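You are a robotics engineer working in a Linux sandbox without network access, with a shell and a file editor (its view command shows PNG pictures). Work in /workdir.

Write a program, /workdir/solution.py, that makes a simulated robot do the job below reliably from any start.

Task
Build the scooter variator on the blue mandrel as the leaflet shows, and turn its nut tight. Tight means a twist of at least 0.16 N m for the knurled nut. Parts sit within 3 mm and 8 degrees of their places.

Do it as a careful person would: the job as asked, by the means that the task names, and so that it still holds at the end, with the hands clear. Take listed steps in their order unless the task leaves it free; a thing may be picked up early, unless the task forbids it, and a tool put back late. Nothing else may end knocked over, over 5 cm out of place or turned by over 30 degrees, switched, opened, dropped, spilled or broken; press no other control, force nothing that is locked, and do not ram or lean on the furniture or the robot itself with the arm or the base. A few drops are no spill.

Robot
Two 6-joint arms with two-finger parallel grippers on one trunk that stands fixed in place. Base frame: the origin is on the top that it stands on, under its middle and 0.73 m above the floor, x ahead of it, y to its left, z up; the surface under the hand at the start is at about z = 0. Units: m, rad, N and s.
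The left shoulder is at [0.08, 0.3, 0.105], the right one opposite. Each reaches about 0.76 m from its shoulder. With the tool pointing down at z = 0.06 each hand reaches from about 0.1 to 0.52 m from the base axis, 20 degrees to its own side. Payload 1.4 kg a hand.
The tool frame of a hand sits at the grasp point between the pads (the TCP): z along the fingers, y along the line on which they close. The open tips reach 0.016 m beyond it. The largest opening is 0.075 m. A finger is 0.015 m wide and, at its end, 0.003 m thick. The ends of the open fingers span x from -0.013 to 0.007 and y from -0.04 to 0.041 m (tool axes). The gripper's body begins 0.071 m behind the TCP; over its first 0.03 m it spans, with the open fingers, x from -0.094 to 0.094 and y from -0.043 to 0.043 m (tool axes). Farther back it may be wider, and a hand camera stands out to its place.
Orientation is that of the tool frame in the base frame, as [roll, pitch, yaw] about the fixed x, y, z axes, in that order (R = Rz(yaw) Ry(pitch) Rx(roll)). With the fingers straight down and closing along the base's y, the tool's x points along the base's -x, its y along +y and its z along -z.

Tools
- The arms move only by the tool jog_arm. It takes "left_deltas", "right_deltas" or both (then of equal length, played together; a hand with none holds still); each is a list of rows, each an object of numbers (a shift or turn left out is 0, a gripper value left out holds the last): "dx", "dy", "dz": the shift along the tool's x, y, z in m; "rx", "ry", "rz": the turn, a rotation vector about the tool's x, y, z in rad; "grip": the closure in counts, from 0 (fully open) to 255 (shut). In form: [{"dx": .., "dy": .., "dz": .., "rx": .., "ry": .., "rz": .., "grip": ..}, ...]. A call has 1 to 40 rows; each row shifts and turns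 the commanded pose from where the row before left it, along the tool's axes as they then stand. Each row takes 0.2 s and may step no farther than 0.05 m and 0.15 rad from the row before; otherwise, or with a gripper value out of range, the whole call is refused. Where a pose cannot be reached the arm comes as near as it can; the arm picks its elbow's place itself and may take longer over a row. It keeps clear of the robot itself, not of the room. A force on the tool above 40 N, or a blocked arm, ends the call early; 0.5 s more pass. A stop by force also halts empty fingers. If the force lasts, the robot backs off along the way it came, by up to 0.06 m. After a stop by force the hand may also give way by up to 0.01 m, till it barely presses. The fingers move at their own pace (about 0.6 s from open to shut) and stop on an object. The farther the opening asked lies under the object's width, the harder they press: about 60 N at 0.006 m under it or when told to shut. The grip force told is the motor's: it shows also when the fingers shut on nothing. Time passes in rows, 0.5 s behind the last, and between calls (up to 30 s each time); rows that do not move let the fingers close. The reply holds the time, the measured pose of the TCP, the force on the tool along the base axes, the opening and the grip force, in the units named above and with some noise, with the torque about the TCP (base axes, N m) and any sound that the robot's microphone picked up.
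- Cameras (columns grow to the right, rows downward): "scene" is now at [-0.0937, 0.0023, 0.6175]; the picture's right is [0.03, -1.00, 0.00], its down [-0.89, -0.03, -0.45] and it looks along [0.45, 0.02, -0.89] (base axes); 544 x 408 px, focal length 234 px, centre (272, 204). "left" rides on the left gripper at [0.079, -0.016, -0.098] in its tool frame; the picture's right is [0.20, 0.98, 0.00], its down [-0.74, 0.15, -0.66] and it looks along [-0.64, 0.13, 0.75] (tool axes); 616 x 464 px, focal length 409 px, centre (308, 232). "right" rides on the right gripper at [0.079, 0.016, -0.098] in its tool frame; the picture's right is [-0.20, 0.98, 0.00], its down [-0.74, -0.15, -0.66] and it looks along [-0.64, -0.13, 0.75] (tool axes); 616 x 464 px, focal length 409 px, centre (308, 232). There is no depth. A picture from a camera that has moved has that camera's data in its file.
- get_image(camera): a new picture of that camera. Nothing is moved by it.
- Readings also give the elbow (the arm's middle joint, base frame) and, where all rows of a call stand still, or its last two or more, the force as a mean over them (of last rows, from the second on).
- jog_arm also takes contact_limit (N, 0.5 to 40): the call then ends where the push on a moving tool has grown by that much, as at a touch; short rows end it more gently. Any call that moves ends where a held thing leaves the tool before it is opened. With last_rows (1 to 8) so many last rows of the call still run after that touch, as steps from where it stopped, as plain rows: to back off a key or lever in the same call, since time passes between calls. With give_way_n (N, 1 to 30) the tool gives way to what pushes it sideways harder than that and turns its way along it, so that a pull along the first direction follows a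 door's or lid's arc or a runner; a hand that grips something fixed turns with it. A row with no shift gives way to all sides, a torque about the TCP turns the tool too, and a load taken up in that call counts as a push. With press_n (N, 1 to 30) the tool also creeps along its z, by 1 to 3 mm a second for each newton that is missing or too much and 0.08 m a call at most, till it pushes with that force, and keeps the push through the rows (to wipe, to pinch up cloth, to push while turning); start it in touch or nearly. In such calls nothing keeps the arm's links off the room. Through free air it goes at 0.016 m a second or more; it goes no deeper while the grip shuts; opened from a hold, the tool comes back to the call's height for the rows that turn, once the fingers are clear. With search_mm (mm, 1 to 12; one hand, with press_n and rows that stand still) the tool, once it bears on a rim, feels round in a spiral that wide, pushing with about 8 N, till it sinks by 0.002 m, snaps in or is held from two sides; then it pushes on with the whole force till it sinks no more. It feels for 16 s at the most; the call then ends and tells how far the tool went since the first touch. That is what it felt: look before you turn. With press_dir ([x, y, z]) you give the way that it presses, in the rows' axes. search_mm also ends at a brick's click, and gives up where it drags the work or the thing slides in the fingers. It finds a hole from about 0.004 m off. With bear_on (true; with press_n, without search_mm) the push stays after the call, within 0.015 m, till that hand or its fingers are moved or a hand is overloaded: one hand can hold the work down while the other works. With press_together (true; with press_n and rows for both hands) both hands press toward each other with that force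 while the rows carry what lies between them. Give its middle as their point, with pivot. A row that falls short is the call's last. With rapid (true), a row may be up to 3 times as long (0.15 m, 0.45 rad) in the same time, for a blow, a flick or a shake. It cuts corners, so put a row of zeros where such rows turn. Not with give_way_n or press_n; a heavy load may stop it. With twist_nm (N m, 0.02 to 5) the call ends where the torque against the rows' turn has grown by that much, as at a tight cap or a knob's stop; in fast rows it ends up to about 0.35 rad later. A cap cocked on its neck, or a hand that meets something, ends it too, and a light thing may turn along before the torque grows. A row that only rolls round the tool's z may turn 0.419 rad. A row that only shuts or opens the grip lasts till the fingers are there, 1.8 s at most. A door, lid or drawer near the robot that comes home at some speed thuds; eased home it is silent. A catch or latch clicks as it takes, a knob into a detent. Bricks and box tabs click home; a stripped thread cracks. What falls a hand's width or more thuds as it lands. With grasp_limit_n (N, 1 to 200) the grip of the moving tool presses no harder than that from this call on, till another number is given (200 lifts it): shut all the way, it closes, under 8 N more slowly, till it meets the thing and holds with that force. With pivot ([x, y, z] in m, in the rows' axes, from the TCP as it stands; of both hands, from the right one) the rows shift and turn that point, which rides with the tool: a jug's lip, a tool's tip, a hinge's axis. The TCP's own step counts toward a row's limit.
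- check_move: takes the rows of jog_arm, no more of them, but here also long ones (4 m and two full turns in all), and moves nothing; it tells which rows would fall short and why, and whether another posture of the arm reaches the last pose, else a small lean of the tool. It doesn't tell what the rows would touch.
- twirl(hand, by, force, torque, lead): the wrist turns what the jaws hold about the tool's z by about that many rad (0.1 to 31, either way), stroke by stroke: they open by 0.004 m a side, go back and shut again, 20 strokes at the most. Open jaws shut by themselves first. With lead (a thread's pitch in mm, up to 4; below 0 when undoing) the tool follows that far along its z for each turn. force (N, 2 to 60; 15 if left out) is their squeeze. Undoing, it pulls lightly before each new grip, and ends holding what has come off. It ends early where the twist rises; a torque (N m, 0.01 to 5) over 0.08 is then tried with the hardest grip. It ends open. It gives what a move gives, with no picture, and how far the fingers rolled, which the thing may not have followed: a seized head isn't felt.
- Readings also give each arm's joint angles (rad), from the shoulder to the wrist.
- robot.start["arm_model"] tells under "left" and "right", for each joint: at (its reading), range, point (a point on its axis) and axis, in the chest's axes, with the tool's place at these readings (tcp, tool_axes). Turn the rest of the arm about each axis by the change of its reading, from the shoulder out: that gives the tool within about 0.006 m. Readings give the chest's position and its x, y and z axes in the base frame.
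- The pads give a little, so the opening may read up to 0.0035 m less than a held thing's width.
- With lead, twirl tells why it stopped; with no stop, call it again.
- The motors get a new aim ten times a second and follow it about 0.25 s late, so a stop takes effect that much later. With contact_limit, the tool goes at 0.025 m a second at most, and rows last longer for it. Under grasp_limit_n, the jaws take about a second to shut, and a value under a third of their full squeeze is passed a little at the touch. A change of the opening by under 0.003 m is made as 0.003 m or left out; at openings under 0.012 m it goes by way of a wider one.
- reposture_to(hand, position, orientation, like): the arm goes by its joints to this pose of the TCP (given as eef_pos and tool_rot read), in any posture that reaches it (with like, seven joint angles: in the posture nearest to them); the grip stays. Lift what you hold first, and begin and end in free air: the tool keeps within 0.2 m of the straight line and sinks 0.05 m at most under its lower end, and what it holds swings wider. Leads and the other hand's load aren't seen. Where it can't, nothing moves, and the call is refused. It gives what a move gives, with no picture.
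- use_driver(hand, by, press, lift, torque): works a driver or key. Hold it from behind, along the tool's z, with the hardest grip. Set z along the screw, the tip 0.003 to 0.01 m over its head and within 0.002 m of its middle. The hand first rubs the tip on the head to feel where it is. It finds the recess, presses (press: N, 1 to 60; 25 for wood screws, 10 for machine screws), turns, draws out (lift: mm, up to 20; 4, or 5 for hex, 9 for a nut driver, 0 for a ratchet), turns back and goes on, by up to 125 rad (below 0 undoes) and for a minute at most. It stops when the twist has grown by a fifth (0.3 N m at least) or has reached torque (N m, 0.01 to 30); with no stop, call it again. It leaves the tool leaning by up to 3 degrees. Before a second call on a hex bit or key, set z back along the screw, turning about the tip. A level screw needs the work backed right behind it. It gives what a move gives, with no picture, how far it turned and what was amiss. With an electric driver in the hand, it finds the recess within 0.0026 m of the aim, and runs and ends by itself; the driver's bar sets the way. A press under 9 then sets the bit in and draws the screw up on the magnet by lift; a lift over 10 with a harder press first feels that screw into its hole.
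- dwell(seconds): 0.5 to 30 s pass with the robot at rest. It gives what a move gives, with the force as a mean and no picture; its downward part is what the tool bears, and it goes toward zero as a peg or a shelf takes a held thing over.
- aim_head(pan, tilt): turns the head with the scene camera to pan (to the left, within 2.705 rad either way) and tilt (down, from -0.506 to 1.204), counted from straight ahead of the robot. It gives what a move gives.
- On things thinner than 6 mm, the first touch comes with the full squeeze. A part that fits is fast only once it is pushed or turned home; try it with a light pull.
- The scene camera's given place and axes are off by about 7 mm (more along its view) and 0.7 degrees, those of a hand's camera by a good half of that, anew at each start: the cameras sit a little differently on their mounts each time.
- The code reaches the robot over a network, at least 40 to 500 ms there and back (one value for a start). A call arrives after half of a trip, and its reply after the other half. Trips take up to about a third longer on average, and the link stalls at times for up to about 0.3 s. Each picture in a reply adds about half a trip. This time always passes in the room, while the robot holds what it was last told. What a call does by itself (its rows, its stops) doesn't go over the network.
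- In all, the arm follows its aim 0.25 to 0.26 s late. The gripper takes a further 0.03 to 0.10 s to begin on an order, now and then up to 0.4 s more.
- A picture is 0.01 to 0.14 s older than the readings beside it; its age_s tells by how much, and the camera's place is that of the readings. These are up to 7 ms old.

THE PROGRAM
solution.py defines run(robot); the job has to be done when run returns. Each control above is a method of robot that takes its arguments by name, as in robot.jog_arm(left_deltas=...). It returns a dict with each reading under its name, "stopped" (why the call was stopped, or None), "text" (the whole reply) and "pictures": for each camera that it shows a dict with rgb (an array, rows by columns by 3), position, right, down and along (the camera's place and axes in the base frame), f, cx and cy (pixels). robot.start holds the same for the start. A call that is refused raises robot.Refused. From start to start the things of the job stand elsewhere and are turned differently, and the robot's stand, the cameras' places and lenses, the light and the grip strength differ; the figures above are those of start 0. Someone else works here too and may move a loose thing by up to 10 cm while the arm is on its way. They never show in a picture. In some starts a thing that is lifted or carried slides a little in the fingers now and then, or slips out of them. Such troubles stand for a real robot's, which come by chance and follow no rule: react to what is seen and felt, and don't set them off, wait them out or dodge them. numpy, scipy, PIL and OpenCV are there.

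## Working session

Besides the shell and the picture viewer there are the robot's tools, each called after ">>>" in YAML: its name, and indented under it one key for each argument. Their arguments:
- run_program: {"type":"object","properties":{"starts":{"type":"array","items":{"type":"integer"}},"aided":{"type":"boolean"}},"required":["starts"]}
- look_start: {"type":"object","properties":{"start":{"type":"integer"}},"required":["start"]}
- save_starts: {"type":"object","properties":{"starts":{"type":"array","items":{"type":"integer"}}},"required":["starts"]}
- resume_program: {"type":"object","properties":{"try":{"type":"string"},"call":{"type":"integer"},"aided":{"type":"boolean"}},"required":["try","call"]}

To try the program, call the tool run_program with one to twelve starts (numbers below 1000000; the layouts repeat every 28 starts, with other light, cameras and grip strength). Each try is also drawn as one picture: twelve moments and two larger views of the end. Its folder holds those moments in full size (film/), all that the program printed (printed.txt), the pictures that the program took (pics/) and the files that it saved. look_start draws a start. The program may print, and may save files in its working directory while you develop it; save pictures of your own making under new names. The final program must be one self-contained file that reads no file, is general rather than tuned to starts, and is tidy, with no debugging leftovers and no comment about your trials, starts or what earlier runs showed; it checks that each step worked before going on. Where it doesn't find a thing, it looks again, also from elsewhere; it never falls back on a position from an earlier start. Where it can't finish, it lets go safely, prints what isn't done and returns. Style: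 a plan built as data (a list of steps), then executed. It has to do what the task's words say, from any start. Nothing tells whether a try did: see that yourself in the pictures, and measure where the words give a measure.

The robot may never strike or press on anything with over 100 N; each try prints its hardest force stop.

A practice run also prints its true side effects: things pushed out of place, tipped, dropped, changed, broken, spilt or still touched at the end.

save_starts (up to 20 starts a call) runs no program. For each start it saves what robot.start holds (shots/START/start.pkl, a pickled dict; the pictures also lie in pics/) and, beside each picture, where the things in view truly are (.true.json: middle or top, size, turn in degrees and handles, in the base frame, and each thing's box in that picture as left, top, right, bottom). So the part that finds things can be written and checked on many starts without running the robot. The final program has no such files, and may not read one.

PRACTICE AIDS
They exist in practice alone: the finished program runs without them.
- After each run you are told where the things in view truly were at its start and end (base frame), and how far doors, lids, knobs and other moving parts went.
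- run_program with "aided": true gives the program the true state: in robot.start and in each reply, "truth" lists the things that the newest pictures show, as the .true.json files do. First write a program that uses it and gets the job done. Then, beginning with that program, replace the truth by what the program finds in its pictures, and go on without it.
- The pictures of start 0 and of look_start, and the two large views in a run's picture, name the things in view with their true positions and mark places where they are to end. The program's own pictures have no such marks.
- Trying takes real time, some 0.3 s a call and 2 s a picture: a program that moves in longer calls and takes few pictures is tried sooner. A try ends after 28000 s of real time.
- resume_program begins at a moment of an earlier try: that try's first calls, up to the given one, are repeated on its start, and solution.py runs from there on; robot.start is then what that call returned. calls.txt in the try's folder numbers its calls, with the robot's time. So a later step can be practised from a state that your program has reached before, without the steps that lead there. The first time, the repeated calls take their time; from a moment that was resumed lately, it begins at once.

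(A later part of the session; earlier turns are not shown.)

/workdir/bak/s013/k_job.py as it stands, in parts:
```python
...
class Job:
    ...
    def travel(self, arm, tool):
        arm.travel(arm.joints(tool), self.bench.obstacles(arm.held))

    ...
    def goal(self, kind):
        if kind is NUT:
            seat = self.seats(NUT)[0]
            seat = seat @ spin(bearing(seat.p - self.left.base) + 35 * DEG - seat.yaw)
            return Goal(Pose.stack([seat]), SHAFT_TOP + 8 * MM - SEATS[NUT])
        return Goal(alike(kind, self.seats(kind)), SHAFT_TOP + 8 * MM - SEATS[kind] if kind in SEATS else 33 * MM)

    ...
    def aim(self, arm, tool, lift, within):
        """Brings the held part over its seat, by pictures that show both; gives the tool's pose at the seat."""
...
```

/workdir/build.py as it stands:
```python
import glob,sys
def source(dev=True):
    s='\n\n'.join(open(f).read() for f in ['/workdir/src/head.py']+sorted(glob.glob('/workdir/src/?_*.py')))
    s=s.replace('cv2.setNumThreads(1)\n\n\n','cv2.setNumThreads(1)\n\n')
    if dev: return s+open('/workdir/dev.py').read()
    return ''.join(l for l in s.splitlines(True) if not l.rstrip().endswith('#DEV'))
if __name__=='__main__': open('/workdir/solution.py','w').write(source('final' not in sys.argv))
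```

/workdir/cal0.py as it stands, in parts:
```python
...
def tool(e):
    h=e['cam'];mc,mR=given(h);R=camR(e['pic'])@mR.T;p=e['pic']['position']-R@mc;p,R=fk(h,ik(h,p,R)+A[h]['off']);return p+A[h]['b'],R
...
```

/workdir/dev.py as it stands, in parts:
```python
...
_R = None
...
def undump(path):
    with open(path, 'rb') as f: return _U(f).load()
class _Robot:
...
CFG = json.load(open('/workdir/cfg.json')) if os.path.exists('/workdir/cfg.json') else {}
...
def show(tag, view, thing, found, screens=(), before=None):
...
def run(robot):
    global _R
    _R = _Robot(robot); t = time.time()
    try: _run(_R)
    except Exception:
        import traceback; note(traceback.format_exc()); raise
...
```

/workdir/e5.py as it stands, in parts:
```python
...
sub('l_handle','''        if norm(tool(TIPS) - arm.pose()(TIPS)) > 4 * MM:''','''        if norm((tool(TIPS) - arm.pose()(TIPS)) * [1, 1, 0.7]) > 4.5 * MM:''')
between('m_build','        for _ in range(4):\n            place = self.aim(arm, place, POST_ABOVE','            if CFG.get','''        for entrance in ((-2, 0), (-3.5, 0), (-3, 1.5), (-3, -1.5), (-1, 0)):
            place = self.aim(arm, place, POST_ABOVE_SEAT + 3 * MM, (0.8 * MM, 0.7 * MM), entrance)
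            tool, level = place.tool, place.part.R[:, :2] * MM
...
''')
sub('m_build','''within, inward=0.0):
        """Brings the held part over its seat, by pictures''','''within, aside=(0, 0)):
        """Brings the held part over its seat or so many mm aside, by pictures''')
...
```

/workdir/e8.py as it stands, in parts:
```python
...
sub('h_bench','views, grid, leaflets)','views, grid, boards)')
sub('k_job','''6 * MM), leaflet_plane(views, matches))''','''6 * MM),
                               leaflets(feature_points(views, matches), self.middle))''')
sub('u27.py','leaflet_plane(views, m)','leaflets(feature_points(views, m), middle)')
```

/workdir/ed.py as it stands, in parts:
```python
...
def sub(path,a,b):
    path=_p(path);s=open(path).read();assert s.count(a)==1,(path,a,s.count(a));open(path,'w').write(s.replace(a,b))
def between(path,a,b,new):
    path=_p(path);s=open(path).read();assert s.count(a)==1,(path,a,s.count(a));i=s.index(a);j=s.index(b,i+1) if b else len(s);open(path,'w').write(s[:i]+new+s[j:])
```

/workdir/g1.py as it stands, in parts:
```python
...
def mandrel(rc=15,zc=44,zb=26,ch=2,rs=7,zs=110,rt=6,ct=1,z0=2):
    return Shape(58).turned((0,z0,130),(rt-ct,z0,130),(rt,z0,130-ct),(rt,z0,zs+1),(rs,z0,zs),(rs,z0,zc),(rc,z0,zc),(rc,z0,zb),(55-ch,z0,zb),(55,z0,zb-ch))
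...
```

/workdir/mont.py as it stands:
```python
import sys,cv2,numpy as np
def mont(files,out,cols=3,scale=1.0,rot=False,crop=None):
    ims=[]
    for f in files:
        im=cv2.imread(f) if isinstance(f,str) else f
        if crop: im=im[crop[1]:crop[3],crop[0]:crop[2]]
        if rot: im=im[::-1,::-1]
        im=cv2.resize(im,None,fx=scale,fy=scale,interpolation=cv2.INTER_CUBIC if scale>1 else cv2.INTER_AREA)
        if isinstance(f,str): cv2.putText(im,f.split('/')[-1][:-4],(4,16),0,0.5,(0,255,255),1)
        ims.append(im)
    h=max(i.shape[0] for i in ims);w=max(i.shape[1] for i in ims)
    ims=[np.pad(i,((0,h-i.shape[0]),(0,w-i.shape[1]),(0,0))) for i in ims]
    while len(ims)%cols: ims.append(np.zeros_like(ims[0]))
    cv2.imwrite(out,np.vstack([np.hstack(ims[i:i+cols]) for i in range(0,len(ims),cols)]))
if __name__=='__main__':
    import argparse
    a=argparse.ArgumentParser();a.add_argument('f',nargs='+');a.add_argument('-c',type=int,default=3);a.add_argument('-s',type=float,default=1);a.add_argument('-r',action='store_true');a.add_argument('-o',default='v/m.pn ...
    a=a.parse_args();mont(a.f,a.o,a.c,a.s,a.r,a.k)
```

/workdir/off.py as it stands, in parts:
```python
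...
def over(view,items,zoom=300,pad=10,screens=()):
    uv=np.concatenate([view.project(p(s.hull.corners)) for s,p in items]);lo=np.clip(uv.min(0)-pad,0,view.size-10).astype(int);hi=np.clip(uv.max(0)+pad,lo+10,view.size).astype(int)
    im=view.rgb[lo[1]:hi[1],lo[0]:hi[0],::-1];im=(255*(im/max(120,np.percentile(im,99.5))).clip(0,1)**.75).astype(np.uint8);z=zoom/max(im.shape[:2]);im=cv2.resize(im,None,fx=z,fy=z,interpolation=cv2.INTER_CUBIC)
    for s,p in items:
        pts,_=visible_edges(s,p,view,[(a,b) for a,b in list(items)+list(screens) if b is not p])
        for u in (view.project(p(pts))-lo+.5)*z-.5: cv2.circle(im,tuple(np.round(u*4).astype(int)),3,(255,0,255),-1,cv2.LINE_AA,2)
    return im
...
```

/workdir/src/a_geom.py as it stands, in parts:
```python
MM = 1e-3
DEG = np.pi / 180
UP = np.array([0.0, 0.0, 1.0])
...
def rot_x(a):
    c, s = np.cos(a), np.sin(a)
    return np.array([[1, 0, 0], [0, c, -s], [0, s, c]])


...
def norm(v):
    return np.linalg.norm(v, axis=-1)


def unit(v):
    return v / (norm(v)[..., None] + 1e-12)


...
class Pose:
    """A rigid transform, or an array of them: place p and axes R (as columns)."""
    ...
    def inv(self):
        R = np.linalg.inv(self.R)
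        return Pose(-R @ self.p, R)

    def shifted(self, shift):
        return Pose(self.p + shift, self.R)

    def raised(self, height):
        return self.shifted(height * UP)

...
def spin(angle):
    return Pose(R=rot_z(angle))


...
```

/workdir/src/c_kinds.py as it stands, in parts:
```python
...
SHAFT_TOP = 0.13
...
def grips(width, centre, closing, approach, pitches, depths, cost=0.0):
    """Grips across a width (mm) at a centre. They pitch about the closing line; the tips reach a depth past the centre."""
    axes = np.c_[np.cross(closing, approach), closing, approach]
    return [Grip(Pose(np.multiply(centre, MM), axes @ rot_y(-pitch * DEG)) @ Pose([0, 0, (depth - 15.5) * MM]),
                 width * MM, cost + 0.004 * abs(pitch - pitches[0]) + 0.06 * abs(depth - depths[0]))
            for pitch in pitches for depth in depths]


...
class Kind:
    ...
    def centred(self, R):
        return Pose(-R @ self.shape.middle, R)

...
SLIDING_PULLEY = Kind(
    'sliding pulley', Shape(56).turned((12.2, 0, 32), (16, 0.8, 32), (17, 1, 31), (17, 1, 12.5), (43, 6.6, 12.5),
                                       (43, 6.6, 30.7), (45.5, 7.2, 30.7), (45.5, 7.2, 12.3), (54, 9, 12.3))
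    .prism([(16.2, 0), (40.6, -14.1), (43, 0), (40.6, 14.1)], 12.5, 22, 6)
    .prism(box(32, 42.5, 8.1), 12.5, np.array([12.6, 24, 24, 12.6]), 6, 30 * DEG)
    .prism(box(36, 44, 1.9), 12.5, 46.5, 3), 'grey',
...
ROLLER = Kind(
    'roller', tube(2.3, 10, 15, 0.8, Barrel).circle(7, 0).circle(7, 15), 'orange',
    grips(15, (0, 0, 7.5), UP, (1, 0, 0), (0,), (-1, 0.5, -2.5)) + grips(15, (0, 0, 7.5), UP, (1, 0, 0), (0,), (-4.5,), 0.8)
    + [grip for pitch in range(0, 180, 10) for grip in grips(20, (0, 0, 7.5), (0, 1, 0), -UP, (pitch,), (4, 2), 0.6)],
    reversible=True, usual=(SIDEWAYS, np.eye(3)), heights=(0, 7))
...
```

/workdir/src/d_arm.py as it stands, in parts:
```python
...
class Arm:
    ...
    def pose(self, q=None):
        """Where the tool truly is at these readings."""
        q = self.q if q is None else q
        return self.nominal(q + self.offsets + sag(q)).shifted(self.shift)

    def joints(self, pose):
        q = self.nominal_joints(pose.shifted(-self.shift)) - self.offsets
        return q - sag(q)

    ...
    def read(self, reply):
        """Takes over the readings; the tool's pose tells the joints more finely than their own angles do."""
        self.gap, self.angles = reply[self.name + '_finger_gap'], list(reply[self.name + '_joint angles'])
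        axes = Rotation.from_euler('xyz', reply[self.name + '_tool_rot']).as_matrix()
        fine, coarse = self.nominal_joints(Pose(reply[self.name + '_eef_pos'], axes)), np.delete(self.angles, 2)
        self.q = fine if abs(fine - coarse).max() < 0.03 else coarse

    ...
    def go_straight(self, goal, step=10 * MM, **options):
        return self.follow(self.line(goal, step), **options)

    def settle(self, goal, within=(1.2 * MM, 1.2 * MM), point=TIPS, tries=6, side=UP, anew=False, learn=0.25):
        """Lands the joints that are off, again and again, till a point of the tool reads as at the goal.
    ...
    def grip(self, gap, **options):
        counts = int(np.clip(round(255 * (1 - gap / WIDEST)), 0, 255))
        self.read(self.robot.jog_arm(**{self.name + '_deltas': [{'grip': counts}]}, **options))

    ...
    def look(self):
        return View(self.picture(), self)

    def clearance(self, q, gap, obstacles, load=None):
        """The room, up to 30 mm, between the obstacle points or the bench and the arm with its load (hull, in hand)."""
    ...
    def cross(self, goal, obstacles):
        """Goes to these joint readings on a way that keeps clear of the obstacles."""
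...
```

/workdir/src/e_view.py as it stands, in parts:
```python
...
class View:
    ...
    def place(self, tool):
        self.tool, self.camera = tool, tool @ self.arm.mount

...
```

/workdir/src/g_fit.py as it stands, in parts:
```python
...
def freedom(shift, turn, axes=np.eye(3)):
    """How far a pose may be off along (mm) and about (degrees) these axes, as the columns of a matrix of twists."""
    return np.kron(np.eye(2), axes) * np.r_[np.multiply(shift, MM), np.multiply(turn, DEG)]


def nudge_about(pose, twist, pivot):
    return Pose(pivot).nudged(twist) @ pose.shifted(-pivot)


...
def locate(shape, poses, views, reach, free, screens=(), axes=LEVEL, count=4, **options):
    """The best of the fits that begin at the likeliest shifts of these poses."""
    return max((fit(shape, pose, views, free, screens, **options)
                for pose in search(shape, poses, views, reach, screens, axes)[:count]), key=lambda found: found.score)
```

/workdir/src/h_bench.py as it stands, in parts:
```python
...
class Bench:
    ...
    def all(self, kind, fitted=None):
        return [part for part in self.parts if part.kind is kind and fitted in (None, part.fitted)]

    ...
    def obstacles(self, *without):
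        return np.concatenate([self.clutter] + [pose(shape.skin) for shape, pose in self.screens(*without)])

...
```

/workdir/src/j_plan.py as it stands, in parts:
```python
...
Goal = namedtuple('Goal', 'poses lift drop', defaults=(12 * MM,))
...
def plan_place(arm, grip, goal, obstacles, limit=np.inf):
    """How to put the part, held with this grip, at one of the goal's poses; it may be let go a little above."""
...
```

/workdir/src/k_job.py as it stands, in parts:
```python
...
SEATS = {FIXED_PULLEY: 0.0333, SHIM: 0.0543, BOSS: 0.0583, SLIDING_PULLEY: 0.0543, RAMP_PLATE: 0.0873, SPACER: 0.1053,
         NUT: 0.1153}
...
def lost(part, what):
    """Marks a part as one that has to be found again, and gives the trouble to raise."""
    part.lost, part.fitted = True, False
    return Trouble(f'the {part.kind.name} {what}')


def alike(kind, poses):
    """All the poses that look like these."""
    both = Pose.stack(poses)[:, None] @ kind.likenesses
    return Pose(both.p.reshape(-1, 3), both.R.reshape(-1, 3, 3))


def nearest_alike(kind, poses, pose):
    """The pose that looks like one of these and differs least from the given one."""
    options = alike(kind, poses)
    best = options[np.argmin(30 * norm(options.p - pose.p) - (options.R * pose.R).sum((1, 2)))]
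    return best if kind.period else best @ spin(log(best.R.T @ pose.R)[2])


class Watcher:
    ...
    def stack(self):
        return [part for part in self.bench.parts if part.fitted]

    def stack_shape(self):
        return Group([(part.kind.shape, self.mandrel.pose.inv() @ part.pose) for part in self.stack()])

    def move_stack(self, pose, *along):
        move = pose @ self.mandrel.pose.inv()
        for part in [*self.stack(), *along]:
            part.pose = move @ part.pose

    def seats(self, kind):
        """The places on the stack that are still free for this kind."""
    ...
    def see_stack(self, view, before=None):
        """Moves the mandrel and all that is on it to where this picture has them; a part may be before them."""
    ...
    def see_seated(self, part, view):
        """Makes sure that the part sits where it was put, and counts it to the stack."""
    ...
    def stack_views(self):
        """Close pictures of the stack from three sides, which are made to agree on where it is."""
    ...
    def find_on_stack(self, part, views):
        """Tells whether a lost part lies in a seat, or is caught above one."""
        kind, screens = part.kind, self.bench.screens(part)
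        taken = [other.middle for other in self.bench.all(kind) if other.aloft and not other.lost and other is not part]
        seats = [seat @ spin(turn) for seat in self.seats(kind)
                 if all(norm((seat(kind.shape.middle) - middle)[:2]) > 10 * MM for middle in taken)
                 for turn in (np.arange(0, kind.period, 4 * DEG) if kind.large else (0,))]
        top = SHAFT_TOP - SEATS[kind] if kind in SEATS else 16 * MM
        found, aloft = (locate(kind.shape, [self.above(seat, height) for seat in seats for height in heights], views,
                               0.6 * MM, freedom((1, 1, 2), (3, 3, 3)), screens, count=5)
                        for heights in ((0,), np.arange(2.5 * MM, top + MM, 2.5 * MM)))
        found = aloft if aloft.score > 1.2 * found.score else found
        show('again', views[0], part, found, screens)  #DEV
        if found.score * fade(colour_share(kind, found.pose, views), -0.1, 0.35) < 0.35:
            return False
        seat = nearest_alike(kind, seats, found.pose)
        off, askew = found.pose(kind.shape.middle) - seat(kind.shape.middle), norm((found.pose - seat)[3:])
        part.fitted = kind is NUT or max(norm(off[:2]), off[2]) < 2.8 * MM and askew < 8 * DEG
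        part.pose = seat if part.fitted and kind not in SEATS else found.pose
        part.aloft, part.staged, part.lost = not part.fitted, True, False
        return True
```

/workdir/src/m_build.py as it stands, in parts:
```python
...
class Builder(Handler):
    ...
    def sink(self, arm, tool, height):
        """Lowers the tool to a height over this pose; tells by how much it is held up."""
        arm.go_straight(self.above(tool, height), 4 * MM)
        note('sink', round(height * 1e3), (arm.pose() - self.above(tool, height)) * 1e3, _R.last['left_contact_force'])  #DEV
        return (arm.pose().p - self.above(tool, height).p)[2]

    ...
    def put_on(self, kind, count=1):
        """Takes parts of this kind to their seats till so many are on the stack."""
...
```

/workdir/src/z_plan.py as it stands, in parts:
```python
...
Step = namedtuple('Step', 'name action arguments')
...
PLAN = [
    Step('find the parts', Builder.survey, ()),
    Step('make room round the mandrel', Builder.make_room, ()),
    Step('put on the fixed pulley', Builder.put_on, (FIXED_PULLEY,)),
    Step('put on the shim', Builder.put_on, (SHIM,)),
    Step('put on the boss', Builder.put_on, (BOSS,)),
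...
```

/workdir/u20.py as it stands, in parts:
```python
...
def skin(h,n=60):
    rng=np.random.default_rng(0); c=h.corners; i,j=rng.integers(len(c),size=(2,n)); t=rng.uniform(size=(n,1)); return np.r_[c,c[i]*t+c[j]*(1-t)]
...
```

```bash
cd /workdir && cat > u31.py <<'E'
exec(open('off.py').read())
def note(*a): pass
j=undump('runs/022_start55/job12_call1004.pkl')
v,part,fp,before=undump('runs/022_start55/ov/0979_hold.pkl')
arm=v.arm; print(arm.in_hand(ROLLER.shape.middle)*1e3, [g.tool.inv()(ROLLER.shape.middle)*1e3 for g in ROLLER.grips[:4]])
rollers=j.bench.all(ROLLER,True); print([r.middle*1e3 for r in rollers])
r=min(rollers,key=lambda r:norm(r.middle-fp(ROLLER.shape.middle)))
seat=nearest_alike(ROLLER,[r.pose],fp); tool=seat@arm.in_hand.inv()
print('tool z',tool.R[:,2],'x',tool.R[:,0], 'radial',unit(r.middle-j.mandrel.pose(0.077*UP)))
pul=j.bench.all(SLIDING_PULLEY)[0]
for spare in (0,1.5,3,5):
    q=arm.joints(tool.raised(spare*MM))
    print(spare,[(p.kind.name,round(arm.clearance(q,g*MM,p.pose(p.kind.shape.skin))*1e3,1)) for g in (15,21) for p in j.stack() if p is not r and arm.clearance(q,g*MM,p.pose(p.kind.shape.skin))<4*MM])
    sk=pul.pose(SLIDING_PULLEY.shape.skin); c=np.array([arm.clearance(q,21*MM,sk[i:i+1]) for i in range(len(sk))]); k=c.argmin(); l=SLIDING_PULLEY.shape.skin[k]*1e3; print('   r',norm(l[:2]),'z',l[2], tool.raised(spare*MM).inv()(sk[k])*1e3)
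# in-hand statistics
for f in sorted(glob.glob('runs/02[12]_start*/notes.txt')):
    run=f[:-9]; step='';h=None
    for l in open(f):
        if '=====' in l: step=l
        if 'hold roller' in l: h=int(l[1:].split()[0])
        if ' sink ' in l and 'roller' in step and h and os.path.exists(f'{run}ov/{h:04d}_hold.pkl'):
            v,part,fp,b=undump(f'{run}ov/{h:04d}_hold.pkl'); m=v.tool.inv()(fp(ROLLER.shape.middle))*1e3
            print(l.split('sink')[1].split()[0],m[[0,2]],round(v.tool.R[2,0],2),end=' | ')
E
timeout 500 python u31.py
```

```text
[-1.1  0.6 18.2] [array([ 0. ,  0. , 16.5]), array([ 0.,  0., 15.]), array([ 0.,  0., 18.]), array([ 0.,  0., 20.])]
[array([405.4,  -9.4,  76.5]), array([350. ,  -1.4,  77.2]), array([367.3,  20.6,  76.8]), array([395. ,  16.6,  76.4]), array([388.1, -31.4,  76.9])]
tool z [ 0.3 -0.1 -0.9] x [-0.9  0.1 -0.3] radial [-1.   0.1  0. ]
0 [('mandrel', np.float64(4.0)), ('sliding pulley', np.float64(0.6)), ('sliding pulley', np.float64(0.4))]
   r 36.050104022041324 z 45.36666666666667 [ -4.8 -15.9  -4.2]
1.5 [('sliding pulley', np.float64(2.0)), ('sliding pulley', np.float64(0.6))]
   r 36.050104022041324 z 45.36666666666667 [ -4.3 -15.8  -2.8]
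3 [('sliding pulley', np.float64(2.5)), ('sliding pulley', np.float64(0.8))]
   r 36.050104022041324 z 45.36666666666667 [ -3.8 -15.8  -1.4]
5 [('sliding pulley', np.float64(3.1)), ('sliding pulley', np.float64(1.1))]
   r 36.050104022041324 z 45.36666666666667 [ -3.1 -15.8   0.5]
0 [-1.2 17.6] -0.19 | 0 [-1.1 18.4] -0.19 | 2 [-0.1 15.9] -0.34 | 3 [-0.6 16.9] -0.34 | 0 [-2.1 18.4] -0.17 | 0 [-2.6 19.3] -0.17 | 0 [-2.6 19.3] -0.17 | 0 [-2.6 19.3] -0.17 | 0 [-1.6 16.4] -0.15 | 0 [-1.3 19.7] -0.17 | 2 [-1.5 16.6] -0.34 | 5 [ 0.8 18.5] -0.34 | 5 [ 0.3 17.1] -0.18 | 0 [-2.  18.4] -0.17 | 0 [-0.8 20.1] -0.16 | 0 [-0.4 20. ] -0.17 | 2 [-1.4 17.1] -0.33 | 2 [-1.6 21.2] -0.34 | 2 [-1.6 21.1] -0.16 | 0 [-0.9 17.2] -0.18 | 0 [-2.7 22.3] -0.16 | 5 [ 1.1 17.1] -0.17 | 3 [-2.3 19.6] -0.32 | 5 [-0.2 17.8] -0.34 | 0 [ 0.2 16.7] -0.18 | 5 [ 0.1 17.6] -0.15 | 0 [ 0.5 16.5] -0.16 | 3 [ 0.4 17.6] -0.16 | 0 [-0.8 19. ] -0.34 | 2 [-0.5 19.7] -0.34 | 2 [-0.6 19.9] -0.34 | 2 [-2.9 20.1] -0.17 | 2 [-0.2 15.8] -0.18 | 5 [-1.8 17. ] -0.2 | 0 [-2.3 20.8] -0.18 | 0 [-2.3 20.8] -0.18 | 0 [-2.6 19.6] -0.18 | 0 [-3.8 22. ] -0.34 | 0 [-1.3 20.9] -0.33 | 2 [-3.4 20.9] -0.18 | 3 [-0.9 15.9] -0.33 | 5 [-2.8 20.2] -0.34 | 0 [-1.5 18.7] -0.17 | 2 [-2.9 18.2] -0.19 | 3 [-0.4 15.5] -0.17 | 3 [-0.4 15.5] -0.17 | 0 [-1.  20.8] -0.32 | 0 [-1.3 17.6] -0.34 | 5 [-1.2 18.1] -0.35 | 3 [ 0.9 13.5] -0.19 | 0 [-2.3 19.1] -0.21 | 2 [-2.6 18.4] -0.21 | 2 [ 1.1 14.7] -0.17 | 2 [-1.  18.3] -0.16 | 2 [-0.2 15.1] -0.17 | 5 [ 0.3 14.5] -0.35 | 5 [-2.3 18.7] -0.33 | 0 [-1.4 18.2] -0.18 | 0 [-1.4 19.6] -0.16 | 0 [-1.4 19.6] -0.16 | 3 [-0.5 14.1] 0.51 | 5 [8.  5.8] -0.94 | 0 [-2.1 19. ] -0.16 | 0 [-4.8 21.2] 0.18 | 0 [-4.9 21.4] 0.19 | 3 [-2.2 22.2] -0.33 | 0 [ 0.7 17.1] -0.18 | 0 [ 0.7 17.1] -0.18 | 5 [-0.6 12.4] -0.18 | 2 [-1.3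 15.4] -0.15 | 3 [-2.  20.4] -0.34 | 3 [-1.9 17.3] -0.33 | 0 [-0.5 17.9] -0.15 | 0 [-1.5 18.9] -0.18 | 2 [ 0.6 15.4] -0.34 | 2 [ 0.3 15.8] -0.34 | 5 [-0.6 17.2] -0.35 | 3 [-1.7 20.4] -0.34 | 3 [-2.7 21.7] -0.33 | 5 [-1.5 18.7] -0.33 | 3 [-2.7 21.7] -0.35 | 
```

```bash
cd /workdir && cat > u32.py <<'E'
exec(open('off.py').read())
def note(*a): pass
def load(job,tags):
    j=undump('runs/022_start55/'+job); sights=[]
    for t in tags:
        v=undump(f'runs/022_start55/ov/{t}.pkl')[0]; j.see_stack(v); sights.append((v,j.mandrel.pose))
    for v,p in sights: v.place(j.mandrel.pose@p.inv()@v.tool)
    return j,[v for v,_ in sights]
j,views=load('job12_call1004.pkl',['1004_again','1004_stack'])
r=min(j.bench.all(ROLLER,True),key=lambda r:norm(r.middle-[.35,0,.077])); r.fitted=False; r.lost=True
seat=nearest_alike(ROLLER,j.seats(ROLLER),r.pose); c=seat(ROLLER.shape.middle); radial=unit((c-j.mandrel.pose(0.077*UP))*[1,1,0]); tang=np.cross(UP,radial)
screens=j.bench.screens(r); ims=[]
t=time.time()
poses=[nudge_about(seat,np.r_[0,0,h*MM,radial*a*DEG],c) for a in (-60,-40,-20,0,20,40,60,90) for h in (3,7,11,15,19)]
f=locate(ROLLER.shape,poses,views,7*MM,freedom((3,3,3),(12,12,12)),screens,count=6)
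d=f.pose(ROLLER.shape.middle)-c; print(f.score,f.count,d@radial*1e3,d@tang*1e3,d[2]*1e3,'axis',np.array([f.pose.R[:,2]@x for x in (radial,tang,UP)])*100,time.time()-t)
ims=[over(v,[(ROLLER.shape,f.pose)],400,30,screens) for v in views]
cv2.imwrite('v/m.png',np.concatenate([cv2.copyMakeBorder(i,0,400-i.shape[0],0,0,0) for i in ims],1))
E
timeout 500 python u32.py; cat src/h_bench.py | sed -n 1,75p
```

```text
0.6211794945940566 160 1.216225309387124 -2.3850566583282466 2.9424252316966326 axis [ -0.8 -91.  -41.4] 0.35280370712280273
# ---------------------------------------------------------------- the bench

LYING = freedom((8, 8, 1), (0, 0, 15))
PLAIN = 0.38


def ring_mean(image, inner, outer):
    distance = norm(np.dstack(np.indices((2 * int(outer) + 1,) * 2)) - int(outer))
    kernel = np.float32((distance >= inner) & (distance <= outer))
    return cv2.filter2D(image, -1, kernel / kernel.sum())


def colour_spots(kind, views, grid):
    """Places where a patch of the kind's size and colour has bare bench round it, the plainest first."""
    height = kind.heights[0] + min(0.8 * kind.shape.height, 25 * MM)
    sums = np.zeros((3, *grid.shape), np.float32)
    for view in views:
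        weight = (1 + ((grid.xy - view.camera.p[:2]) ** 2).sum(-1) / (view.camera.p[2] - height) ** 2) ** -3
        clear = np.float32(view.clear_pixels())
        for total, image in zip(sums, (*view.colours(kind.colour, 'bench'), 1)):
            total += weight * view.from_above(clear * image, grid, height)
    (colour, bare), radius = sums[:2] / (sums[2] + 0.02), kind.shape.radius / grid.cell
    around = 1.2 * radius + 2, 1.2 * radius + 7
    strength = (ring_mean(colour, 0, radius) - 0.5 * ring_mean(colour, *around)) * ring_mean(bare, *around)
    peaks = (strength > 0.06) & (strength == ndimage.maximum_filter(strength, int(1.2 * radius)))
    return grid.xy[peaks][np.argsort(-strength[peaks])]


def best_views(views, shape, pose, count):
    """The steepest and nearest of the views that show the shape."""
    worth = [view.shows(pose(shape.hull.corners)).mean() ** 2 * (view.camera.p - pose.p)[2]
             / norm(view.camera.p - pose.p) ** 2 for view in views]
    return [views[k] for k in np.argsort(worth)[::-1][:count] if worth[k] > 0.3 * max(worth)]


def colour_share(kind, pose, views):
    """How much of what is seen of the part's upper half has the kind's colour."""
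    skin = kind.shape.skin[::len(kind.shape.skin) // 300 + 1]
    skin = skin[pose(skin)[:, 2] > pose.p[2] + 0.4 * min(kind.shape.height, 25 * MM) * pose.R[2, 2]]
    tints = [view.tint_at(pose(skin[~kind.shape.hides(skin, pose.inv()(view.camera.p))])) - view.bench_tint
             for view in views]
    return COLOURS[kind.colour](*np.concatenate(tints).T).sum() / (sum(map(len, tints)) + 5)


class Group:
    """Several shapes that are fitted as one."""

    def __init__(self, members):
        self.members = members
        self.hull = Hull(*(pose(shape.hull.corners) / MM for shape, pose in members))
        self.radius, self.height = norm(self.hull.corners[:, :2]).max(), self.hull.corners[:, 2].max()
        self.middle = 0.8 * self.height * UP

    def outline(self, eye):
        edges = []
        for shape, pose in self.members:
            points, tangents = shape.outline(pose.inv()(eye))
            seen = np.ones(len(points), bool)
            for other, place in self.members:
                if place is not pose:
                    seen[seen] = ~other.hides(place.inv()(pose(points[seen])), place.inv()(eye))
            edges.append((pose(points[seen]), tangents[seen] @ pose.R.T))
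        return map(np.concatenate, zip(*edges))


class Bench:
    """What is known of the bench: the parts and their rests, and points on whatever else stands there."""

    def __init__(self):
        self.parts, self.clutter, self.ground = [], ROBOT_BODY, np.zeros((0, 2))

    def all(self, kind, fitted=None):
        return [part for part in self.parts if part.kind is kind and fitted in (None, part.fitted)]

    def screens(self, *without):
```

View /workdir/v/m.png

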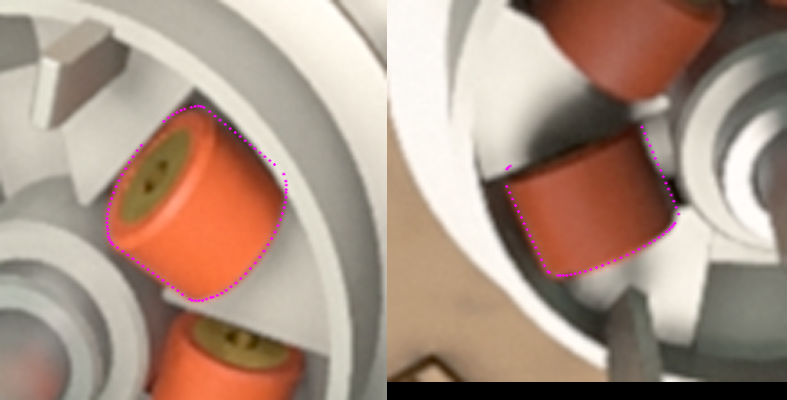

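```bash
cd /workdir && sed -n 75,197p src/h_bench.py && cat ed.py mk.py
```

```text
    def screens(self, *without):
        return [(part.kind.shape, part.pose) for part in self.parts if part not in without and not part.lost]

    def obstacles(self, *without):
        return np.concatenate([self.clutter] + [pose(shape.skin) for shape, pose in self.screens(*without)])

    def examine(self, kind, xy, views, attitudes, reach, ignored=None):
        """Fits a part of this kind near the place; the score tells how well edges and colour agree, in several views."""
        stances = kind.stances(attitudes, xy, kind.heights)
        views, screens = best_views(views, kind.shape, stances[0], 5), self.screens(ignored)
        if not views:
            return Fit(stances[0], 0.0, 0)
        rough = search(kind.shape, stances, views[:3], reach, screens)
        fits = [fit(kind.shape, pose, views, LYING, screens) for pose in rough[:3]]
        best = max(fits, key=lambda found: found.score)
        witnesses = best.count / max(1, *(len(visible_edges(kind.shape, best.pose, view, screens)[0]) for view in views))
        colour = colour_share(kind, best.pose, views)
        return best._replace(score=best.score * fade(colour, -0.1, 0.35) * fade(witnesses, 0.7, 1.4))

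    def is_vacant(self, kind, pose, ignored=None):
        return all(norm((pose(kind.shape.middle) - part.middle)[:2]) > 0.7 * (kind.shape.radius + part.kind.shape.radius)
                   for part in self.parts if part is not ignored and part.kind in KIT and kind in KIT)

    def find(self, kind, views, grid, count, attitudes, ignored=None):
        """Fits of the kind on the grid, apart from the parts that are known; the search ends at so many plain ones."""
        spots = [xy for xy in colour_spots(kind, views, grid)
                 if self.is_vacant(kind, kind.resting(attitudes[0], xy), ignored)]
        fits = []
        for xy in spots[:count + 11]:
            fits.append(self.examine(kind, xy, views, attitudes, 4 * MM + kind.shape.radius / 3.5, ignored))
            if len({tuple((found.pose.p / 0.02).round()) for found in fits if found.score > PLAIN}) >= count:
                break
        return [found for found in fits if self.is_vacant(kind, found.pose, ignored)]

    def missing(self):
        return {kind: count - len(self.all(kind)) for kind, count in KIT.items() if count > len(self.all(kind))}

    def take_stock(self, views, grid, rare=False):
        """Adds the missing parts that the views show, the large ones first."""
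        for large in (True, False) if views else ():
            fits = [(found, kind) for kind, count in self.missing().items() if kind.large == large
                    for found in self.find(kind, views, grid, count, kind.usual + kind.rare * rare)]
            for found, kind in sorted(fits, key=lambda pair: -pair[0].score * (pair[0].count if large else 1) ** 0.5):
                note('stock', kind.name, found.pose.p * 1e3, round(found.score, 2), kind in self.missing() and self.is_vacant(kind, found.pose)) if found.score > .25 else 0  #DEV
                if found.score > PLAIN and kind in self.missing() and self.is_vacant(kind, found.pose):
                    self.parts.append(Part(kind, found.pose))

    def matched_parts(self, views):
        """Matches for the calibration: the rays to the parts' middles, whose heights are known."""
        rows = []
        for part in self.parts:
            shape, screens, rays = part.kind.shape, self.screens(part), []
            pose = part.kind.resting(part.pose.R, part.middle[:2], part.support())
            for view in best_views(views, shape, pose, 9):
                found = locate(shape, [pose], [view], 8 * MM, freedom((8, 8, 0), (0, 0, 5)), screens, count=2)
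                if found.score > 0.45 and view.shows(pose(shape.points)).mean() > 0.7:
                    rays.append((views.index(view), unit(view.camera.inv()(found.pose(shape.middle)))))
            rows += [[i, j, *a, *b, 3, pose(shape.middle)[2]] for (i, a), (j, b) in itertools.combinations(rays, 2)]
        return np.reshape(rows, (-1, 10))

    def review(self, views):
        """Fits anew the loose parts that the views show plainly, and strikes off those that are no longer there."""
        for part in [part for part in self.parts if part.kind in KIT and not part.fitted and not part.aloft]:
            shape, screens = part.kind.shape, self.screens(part)
            plain = [view for view in views if norm(view.camera.p - part.middle) < 0.5 and view.shows(part.pose(shape.points)).mean() > 0.8
                     and not screens_before(shape, part.pose, view, screens)]
            if len(plain) > 1:
                attitudes = part.kind.usual + part.kind.rare * (not part.is_usual())
                found = self.examine(part.kind, part.middle[:2], views, attitudes, 5 * MM, part)
                note('review', part.kind.name, round(found.score, 2), (found.pose(shape.middle) - part.middle) * 1e3)  #DEV
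                if found.score > PLAIN:
                    part.pose = found.pose
                elif found.score < 0.3:
                    self.parts.remove(part)

    def add_rack(self, views, grid):
        racks = [found for found in self.find(RACK, views, grid, 1, RACK.usual) if found.score > 0.3]
        self.parts += [Part(RACK, found.pose) for found in racks[-1:]]

    def add_rests(self, views):
        """Puts a rest under each part that lies on one."""
        for kind, rest in ((FIXED_PULLEY, PULLEY_REST), (SHIM, SHIM_REST)):
            for part in self.all(kind, False):
                stances = rest.stances(rest.usual, part.middle[:2], [0])
                known = any(norm(other.pose.p - stances[0].p) < 12 * MM for other in self.all(rest))
                if part.support() > 0 and not part.aloft and not known and (seen := best_views(views, rest.shape, stances[0], 4)):
                    found = locate(rest.shape, stances, seen, 0.6 * MM, freedom((0.3, 0.3, 0), (0, 0, 8)), self.screens())
                    self.parts = [other for other in self.parts if other.kind is not rest] + [Part(rest, found.pose)]

    def update(self, views, grid):
        self.review(views)
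        self.take_stock(views, grid, rare=True)
        self.add_rests(views)

    def map_clutter(self, views, grid, boards):
        """Finds what else stands there: the space through which no view shows the bench, a known part or a leaflet."""
        levels = np.arange(5 * MM, 0.3, 7 * MM)
        free, ground = np.zeros((len(levels), *grid.shape), bool), np.zeros(grid.shape, np.uint8)
        for view in views:
            bare = np.uint8(view.colours('bench')[0] > 0.4)
            ground |= view.from_above(cv2.erode(bare, np.ones((15, 15))) * view.clear_pixels(), grid, 0.0) > 0
            for shape, pose in self.screens():
                corners = pose(shape.points + 4 * MM * unit(shape.points - shape.middle))
                if view.camera.inv()(corners)[:, 2].min() > 0.05:
                    cv2.fillConvexPoly(bare, cv2.convexHull(view.project(corners).astype(np.int32)), 1)
            bare = cv2.morphologyEx(bare, cv2.MORPH_CLOSE, np.ones((5, 5))) * view.clear_pixels()
            _, labels, sizes, _ = cv2.connectedComponentsWithStats(bare)
            bare = bare * np.float32(sizes[labels, -1] > 6000)
            for level, height in zip(free, levels):
                level |= view.from_above(bare, grid, height) * (height < view.camera.p[2] - 0.03) > 0.9
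        for part in self.parts:
            ground |= norm(grid.xy - part.middle[:2]) < (part.kind.shape.radius + 15 * MM) * (part.kind in KIT)
        to_bare = ndimage.distance_transform_edt(~free[0]) * grid.cell
        self.ground = grid.xy[cv2.erode(cv2.morphologyEx(ground, cv2.MORPH_CLOSE, np.ones((9, 9))), np.ones((15, 15))) > 0]
        ground = cv2.erode(cv2.fillConvexPoly(ground, cv2.convexHull(cv2.findNonZero(ground)), 1), np.ones((7, 7)))
        solid = np.cumprod(~free, 0) & (levels[:, None, None] < 0.07 + 2.7 * to_bare)
        solid &= (ground | (grid.xy[..., 0] > 0.48)) & (grid.xy[..., 0] > 0.11)
        x, y = grid.xy.transpose(2, 0, 1)
        for (foot, skew, slope), (right, left) in boards:
            behind = np.where((right < y) & (y < left), x - foot - skew * y, np.inf)
            solid &= (behind < -20 * MM) | (behind > slope * levels[:, None, None] - 5 * MM)
        level, i, j = np.nonzero(solid & ~ndimage.binary_erosion(solid, border_value=1))
        self.clutter = np.r_[ROBOT_BODY, np.c_[grid.xy[i, j], levels[level] + 3 * MM]]
import os
def _p(path): return path if path.endswith('.py') else '/workdir/src/'+path+'.py'
def sub(path,a,b):
    path=_p(path);s=open(path).read();assert s.count(a)==1,(path,a,s.count(a));open(path,'w').write(s.replace(a,b))
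def between(path,a,b,new):
    path=_p(path);s=open(path).read();assert s.count(a)==1,(path,a,s.count(a));i=s.index(a);j=s.index(b,i+1) if b else len(s);open(path,'w').write(s[:i]+new+s[j:])
"python mk.py EXTRA.py '{cfg}': dev build with an extra script appended"
import build,sys
s=build.source()
if sys.argv[1]!='-': s+=open(sys.argv[1]).read()
open('solution.py','w').write(s);open('cfg.json','w').write(sys.argv[2])
```

```bash
cd /workdir && grep -l "slipped" runs/*/notes.txt | while read f; do echo $f; grep -B4 -m2 "slipped" $f | cut -c1-110; done 2>/dev/null | tail -70; ls -d runs/01[4-9]_start* runs/02*_start* | wc -l
```

```text
45
```

```bash
cd /workdir && cat runs/01[4-9]_start*/printed.txt runs/02*_start*/printed.txt | sed 's/^[^:]*: //; s/[0-9]\+//g' | cut -c1-90 | sort | uniq -c | sort -rn | head -40; grep -l "left the tool\|leaves the tool\|held thing" runs/*/notes.txt | while read f; do echo $f; grep -B3 -m2 "TROUBLE.*\(tool\|held thing\)" $f | cut -c1-150; done
```

```text
     66 the mandrel is not seen.
     21 The variator is built and its nut is tight.
     18 the slide is not in its place.
     16 the left arm stopped: out of reach.
     12 the roller cannot be taken to its place.
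     10 there is no way to take the boss to its place.
     10 the slide cannot be taken to its place.
      9 the left arm finds no free way.
      8 the roller is not in its place.
      7 something is in the way at the roller.
      5 the sliding pulley does not go down the shaft.
      5 the roller is not seen in its seat.
      5 the roller is held askew.
      5 put on slide  of ; put on slide  of ; put on slide  of ; put on the spacer; start the nut;
      5 not found: roller.
      4 there is no way to take the slide to its place.
      4 the sliding pulley is not in its place.
      4 the nut is held askew.
      4 something is in the way at the ramp plate.
      3 there is no way to take the fixed pulley to its place.
      3 the left arm stopped: stopped in row  (left hand): the held thing left the tool; the comma
      3 the left arm cannot reach.
      3 put on slide  of ; put on the spacer; start the nut; turn the nut tight
      3 not found: sliding pulley.
      3 [., -., .]
      3 .
      2 there is no way to take the roller to its place.
      2 the slide does not go onto its post.
      2 the right arm stopped: out of reach.
      2 something is in the way at the slide.
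      2 put on the fixed pulley; put on the shim; put on the boss; make room round the stack; put 
      2 put on the boss; put on the sliding pulley; put in roller  of ; put in roller  of ; put in
      2 it found no way there; nothing moved
      2 check the rollers; put on the ramp plate; true up the ramp plate; put on slide  of ; put o
      2 [., ., .]
      2 [-., -., ., ., ., ., .]
      2 [-., -., -.]
      2   File "solution.py", line , in travel
      2   File "solution.py", line , in run
      2   File "solution.py", line , in <genexpr>
runs/013_start13/notes.txt
runs/014_start9/notes.txt
[203 368] gap 23.1 24.0
[205 371] hold boss 0.46 260 [-0.3  0.3  0.4  0.1 -0.6 -0. ]
[205 371]    truth [-0.5 -1.6  0.7] tilt 1 0.6 yaw -108.0 -13.0
[207 374] TROUBLE the left arm stopped: stopped in row 4 (left hand): the held thing left the tool; the commanded pose is now the measured one
runs/021_start48/notes.txt
[358 534] gap 33.3 34.0
[360 536] hold sliding pulley 0.55 803 [-0.   0.3  0.1  0.  -0.1  0.1]
[360 536]    truth [1.6 2.4 2.4] tilt 0 1.1 yaw -9.0 20.5
[362 539] TROUBLE the left arm stopped: stopped in row 4 (left hand): the held thing left the tool; the commanded pose is now the measured one
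runs/022_start52/notes.txt
[864 1154] at grip [ 0.4 -1.   1.4 -1.3 -2.8 -4. ]
[865 1154] gap 24.4 26.000000000000004
[867 1157] hold spacer 0.59 251 [ 0.5  0.2  1.1  0.6  0.2 -0.1]
[869 1160] TROUBLE the left arm stopped: stopped in row 8 (left hand): the held thing left the tool; the commanded pose is now the measured one
```

```bash
cd /workdir && cat > e40.py <<'E'
from ed import *
sub('k_job','''    def stack_shape(self):''','''    def riders(self):
        """The parts that move with the mandrel: those of the stack, and any that are caught on it."""
        return [part for part in self.bench.parts if part.fitted or part.aloft]

    def stack_shape(self):''')
sub('k_job','for part in [*self.stack(), *along]:','for part in {*self.riders(), *along}:')
between('k_job','''        top = SHAFT_TOP - SEATS[kind] if kind in SEATS else 16 * MM''','''        show('again\'''','''        found = locate(kind.shape, seats, views, 0.6 * MM, freedom((1, 1, 2), (3, 3, 3)), screens, count=5)
        heights = np.arange(2.5 * MM, (SHAFT_TOP - SEATS[kind] if kind in SEATS else 16 * MM) + MM, 2.5 * MM)
        leans, reach, turn = ((0, -25, 25, -50, 50), 5 * MM, 10) if kind is ROLLER else ((0,), 0.6 * MM, 3)
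        poses = [self.above(seat @ kind.centred(rot_x(lean * DEG)).shifted(kind.shape.middle), height)
                 for seat in seats for lean in leans for height in heights]
        aloft = locate(kind.shape, poses, views, reach, freedom((1, 1, 2), (turn,) * 3), screens, count=5)
        found = aloft if aloft.score > 1.2 * found.score else found
''')
sub('k_job','''    def above(self, pose, height):''','''    def caught(self, kind):
        """The parts of this kind that are caught above a free seat, each with that seat."""
        return [(part, seat) for part in self.bench.all(kind) for seat in self.seats(kind)
                if part.aloft and not part.lost and norm((seat(kind.shape.middle) - part.middle)[:2]) < 10 * MM]

    def above(self, pose, height):''')
sub('k_job','''        taken = [other.middle for other in self.bench.all(kind) if other.aloft and not other.lost and other is not part]
        seats = [seat @ spin(turn) for seat in self.seats(kind)
                 if all(norm((seat(kind.shape.middle) - middle)[:2]) > 10 * MM for middle in taken)
''','''        taken = [seat for other, seat in self.caught(kind) if other is not part]
        seats = [seat @ spin(turn) for seat in self.seats(kind) if all(norm(seat.p - other.p) > MM for other in taken)
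''')
sub('k_job','''        part.fitted, part.lost = True, False

    def see_nut''','''        part.fitted, part.lost, part.aloft = True, False, False

    def see_nut''')
sub('m_build','''        seats = self.seats(kind)
        if kind not in SEATS:
            return Goal(alike(kind, seats), 33 * MM, 5 * MM if kind is ROLLER else 3 * MM)
''','''        seats = self.seats(kind)
        if kind not in SEATS:
            seats = [seat for _, seat in self.caught(kind)[:1]] or seats
            return Goal(alike(kind, seats), 33 * MM, 5 * MM if kind is ROLLER else 3 * MM)
''')
between('m_build','''        for _ in range(5):
            place = self.aim(arm, place, 18 * MM''','''            arm.go_straight(self.above(place.tool, 22''','''        for height in np.array([1.5, 1.5, 2.5, 3.5, 5]) * MM:
            place = self.aim(arm, place, 18 * MM, (0.8 * MM, 0.6 * MM))
            if self.sink(arm, place.tool, min(place.spare, height)) < 3 * MM:
                return place
''')
sub('m_build','''    def straddle(self, arm, place):''','''    def stroke_in(self, arm, roller):
        """Strokes a roller that leans in its pocket with the shut fingers, from its low end to its high one."""
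        place = plan_place(arm, ROLLER.grips[0], self.goal(ROLLER), self.bench.obstacles(roller))
        if not place.tool:
            raise lost(roller, 'is caught out of reach')
        on_pulley = self.mandrel.pose.inv() @ place.tool @ Pose([0, 0, -9 * MM])
        uphill = unit(roller.pose.R[:, 2] * roller.pose.R[2, 2] * [1, 1, 0])
        arm.grip(0)
        self.travel(arm, self.above(self.mandrel.pose @ on_pulley, 25 * MM))
        for attempt in range(2):
            arm.settle(self.above(self.mandrel.pose @ on_pulley, 15 * MM).shifted(-5 * MM * uphill), anew=attempt == 0)
            self.see_stack(arm.look(), roller)
        tool = self.mandrel.pose @ on_pulley
        arm.way_out = [self.above(tool, 20 * MM)]
        self.sink(arm, tool.shifted(-5 * MM * uphill), -1 * MM)
        self.sink(arm, tool.shifted(7 * MM * uphill), -2 * MM)
        arm.go_straight(arm.way_out.pop())
        self.see_seated(roller, arm.look())

    def straddle(self, arm, place):''')
sub('m_build','''            place = {ROLLER: self.nest,''','''            leaning = [part for part, _ in self.caught(kind)[:1] if kind is ROLLER and abs(part.pose.R[2, 2]) > 0.15]
            if leaning:
                self.stroke_in(arm, *leaning)
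                continue
            place = {ROLLER: self.nest,''')
sub('m_build','return [part for part in self.stack() if part.kind in (SLIDING_PULLEY','return [part for part in self.riders() if part.kind in (SLIDING_PULLEY')
sub('l_handle','''            parts = sorted(self.bench.all(kind, False), key=lambda part: (not part.staged, norm(part.middle - self.left.base)))
''','''            parts = [part for part, _ in self.caught(kind)[:1]] or self.bench.all(kind, False)
            parts.sort(key=lambda part: (not part.staged, norm(part.middle - self.left.base)))
''')
E
python e40.py && sed -n '/def find_on_stack/,$p' src/k_job.py && cat > u33.py <<'E'
exec(open('u32.py').read().split('r=min')[0])
def note(*a): print(*a)
for r in j.bench.all(ROLLER,True):
    r.fitted=False; t=time.time(); print(j.find_on_stack(r,views),r.fitted,r.aloft,round(time.time()-t,1),r.pose.R[2,2])
E
timeout 500 python u33.py; sed -n 978,1006p runs/022_start55/calls.txt | cut -c1-100 | head -12
```

```text
    def find_on_stack(self, part, views):
        """Tells whether a lost part lies in a seat, or is caught above one."""
        kind, screens = part.kind, self.bench.screens(part)
        taken = [seat for other, seat in self.caught(kind) if other is not part]
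        seats = [seat @ spin(turn) for seat in self.seats(kind) if all(norm(seat.p - other.p) > MM for other in taken)
                 for turn in (np.arange(0, kind.period, 4 * DEG) if kind.large else (0,))]
        found = locate(kind.shape, seats, views, 0.6 * MM, freedom((1, 1, 2), (3, 3, 3)), screens, count=5)
        heights = np.arange(2.5 * MM, (SHAFT_TOP - SEATS[kind] if kind in SEATS else 16 * MM) + MM, 2.5 * MM)
        leans, reach, turn = ((0, -25, 25, -50, 50), 5 * MM, 10) if kind is ROLLER else ((0,), 0.6 * MM, 3)
        poses = [self.above(seat @ kind.centred(rot_x(lean * DEG)).shifted(kind.shape.middle), height)
                 for seat in seats for lean in leans for height in heights]
        aloft = locate(kind.shape, poses, views, reach, freedom((1, 1, 2), (turn,) * 3), screens, count=5)
        found = aloft if aloft.score > 1.2 * found.score else found
        show('again', views[0], part, found, screens)  #DEV
        if found.score * fade(colour_share(kind, found.pose, views), -0.1, 0.35) < 0.35:
            return False
        seat = nearest_alike(kind, seats, found.pose)
        off, askew = found.pose(kind.shape.middle) - seat(kind.shape.middle), norm((found.pose - seat)[3:])
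        part.fitted = kind is NUT or max(norm(off[:2]), off[2]) < 2.8 * MM and askew < 8 * DEG
        part.pose = seat if part.fitted and kind not in SEATS else found.pose
        part.aloft, part.staged, part.lost = not part.fitted, True, False
        return True
again roller 0.5 165 [  -0.8   -0.9   -1.2  -15.4 -108.9   -2. ]
True True False 0.4 0.01174252357594916
again roller 0.62 151 [ -1.1   2.4   3.  -24.2   3.7  -0.3]
True False True 0.4 -0.4254970370256192
again roller 0.44 220 [  0.6  -0.6  -0.4 101.   42.9  -7.7]
True True False 0.4 -0.016566575888703507
again roller 0.6 133 [ -0.5  -0.6   0.1  86.8 -68.   -0.4]
True True False 0.4 -0.004824052312754401
again roller 0.47 163 [  -0.    -0.2   -0.7 -103.7  -36.7    4.6]
True True False 0.4 0.01656657588870363
978 1479.2 s jog_arm
979 1479.5 s get_image
980 1482.4 s jog_arm
981 1483.5 s jog_arm
982 1485.3 s jog_arm
983 1485.6 s get_image
984 1488.6 s dwell
985 1489.6 s jog_arm
986 1491.3 s jog_arm
987 1493.1 s dwell
988 1494.3 s jog_arm
989 1494.8 s check_move
```

```bash
cd /workdir && cat > x40.py <<'E'

def _check(b):
    views=b.stack_views()
    for part in b.bench.all(ROLLER,True):
        part.fitted=False; b.find_on_stack(part,views)
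    b.put_on(ROLLER,5)
PLAN[12]=Step('check five',_check,())
E
python mk.py x40.py '{"views":1,"peek":0,"attempts":3,"last":12,"resume":"022_start55/job12_call1004.pkl"}'
```

```text
(no output)
```

>>> resume_program:
  try: "022_start55"
  call: 1004

```text
start 55: the program crashed; ended at 1523 s after 0 calls; force stops 0; side effects: none; picture: runs/023_start55/film.png
truly, at the start (base frame, m): blue mandrel middle [0.379, -0.003, 0.065], turned 113.0 degrees; finned fixed pulley middle [0.418, 0.226, 0.036], turned -103.0 degrees; brass shim middle [0.171, 0.117, 0.017], turned -81.0 degrees; steel boss middle [0.129, 0.019, 0.017], turned 150.0 degrees; sliding pulley middle [0.26, 0.259, 0.024], turned -6.0 degrees; orange roller middle [0.223, -0.113, 0.018], turned -23.0 degrees; orange roller middle [0.166, -0.092, 0.01], turned -82.0 degrees; orange roller middle [0.33, -0.313, 0.01], turned -101.0 degrees; orange roller middle [0.129, -0.249, 0.01], turned 65.0 degrees; orange roller middle [0.478, -0.043, 0.01], turned -117.0 degrees; orange roller middle [0.389, -0.111, 0.01], turned -24.0 degrees; gold ramp plate middle [0.395, -0.18, 0.009], turned -88.0 degrees; white slide middle [0.181, -0.014, 0.009], turned -56.0 degrees; white slide middle [0.061, -0.135, 0.009], turned 107.0 degrees; white slide middle [0.474, -0.13, 0.009], turned -112.0 degrees; dark spacer middle [0.262, 0.005, 0.005], turned -98.0 degrees
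truly, at the end (base frame, m): blue mandrel middle [0.379, -0.003, 0.065], turned 113.0 degrees; finned fixed pulley middle [0.379, -0.003, 0.044], turned -13.0 degrees; steel boss middle [0.379, -0.004, 0.075], turned 163.0 degrees; sliding pulley middle [0.379, -0.004, 0.078], turned 52.0 degrees; orange roller middle [0.388, -0.03, 0.077], turned -68.0 degrees; orange roller middle [0.406, -0.008, 0.077], turned 170.0 degrees; orange roller middle [0.33, -0.313, 0.01], turned -101.0 degrees; orange roller middle [0.35, 0.002, 0.081], turned 140.0 degrees; orange roller middle [0.369, 0.022, 0.077], turned -68.0 degrees; orange roller middle [0.396, 0.017, 0.077], turned -129.0 degrees; gold ramp plate middle [0.395, -0.18, 0.009], turned -88.0 degrees; white slide middle [0.181, -0.014, 0.009], turned -56.0 degrees; white slide middle [0.061, -0.135, 0.009], turned 107.0 degrees; white slide middle [0.474, -0.13, 0.009], turned -112.0 degrees; dark spacer middle [0.262, 0.005, 0.005], turned -98.0 degrees; knurled nut middle [0.306, -0.253, 0.007], turned 74.0 degrees
Traceback (most recent call last):
  File "solution.py", line 2643, in run
    try: _run(_R)
         ~~~~^^^^
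  File "solution.py", line 2551, in run
    builder, undone = Builder(robot), []
                      ~~~~~~~^^^^^^^
  File "solution.py", line 1952, in __init__
    super().__init__(robot)
    ~~~~~~~~~~~~~~~~^^^^^^^
  File "solution.py", line 1666, in __init__
    self.arms = self.left, self.right = Arm(robot, 'left'), Arm(robot, 'right')
                                                            ~~~^^^^^^^^^^^^^^^^
  File "solution.py", line 533, in __init__
    self.given_mount = self.nominal(self.q).inv() @ camera_pose(robot.start['pictures'][name])
                                                                ~~~~~~~~~~~~~~~~~~~~~~~^^^^^^
KeyError: 'right'
```

```bash
cd /workdir && python - <<'E'
from ed import *
sub('/workdir/dev.py',"    _R = _Robot(robot); t = time.time()\n","""    _R = _Robot(robot); t = time.time()
    if CFG.get('resume'):
        fake = dict(position=[0, 0, 0], right=[1, 0, 0], down=[0, 1, 0], along=[0, 0, 1]); _R.start = {**robot.start, 'pictures': dict(left=fake, right=fake)}
""")
E
python mk.py x40.py '{"views":1,"peek":0,"attempts":3,"last":12,"resume":"022_start55/job12_call1004.pkl"}'; grep -n "def camera_pose" -A3 src/*.py
```

```text
src/e_view.py:6:def camera_pose(picture):
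src/e_view.py-7-    axes = np.c_[picture['right'], picture['down'], picture['along']]
src/e_view.py-8-    return Pose(picture['position'], Rotation.from_matrix(axes).as_matrix())
src/e_view.py-9-
```

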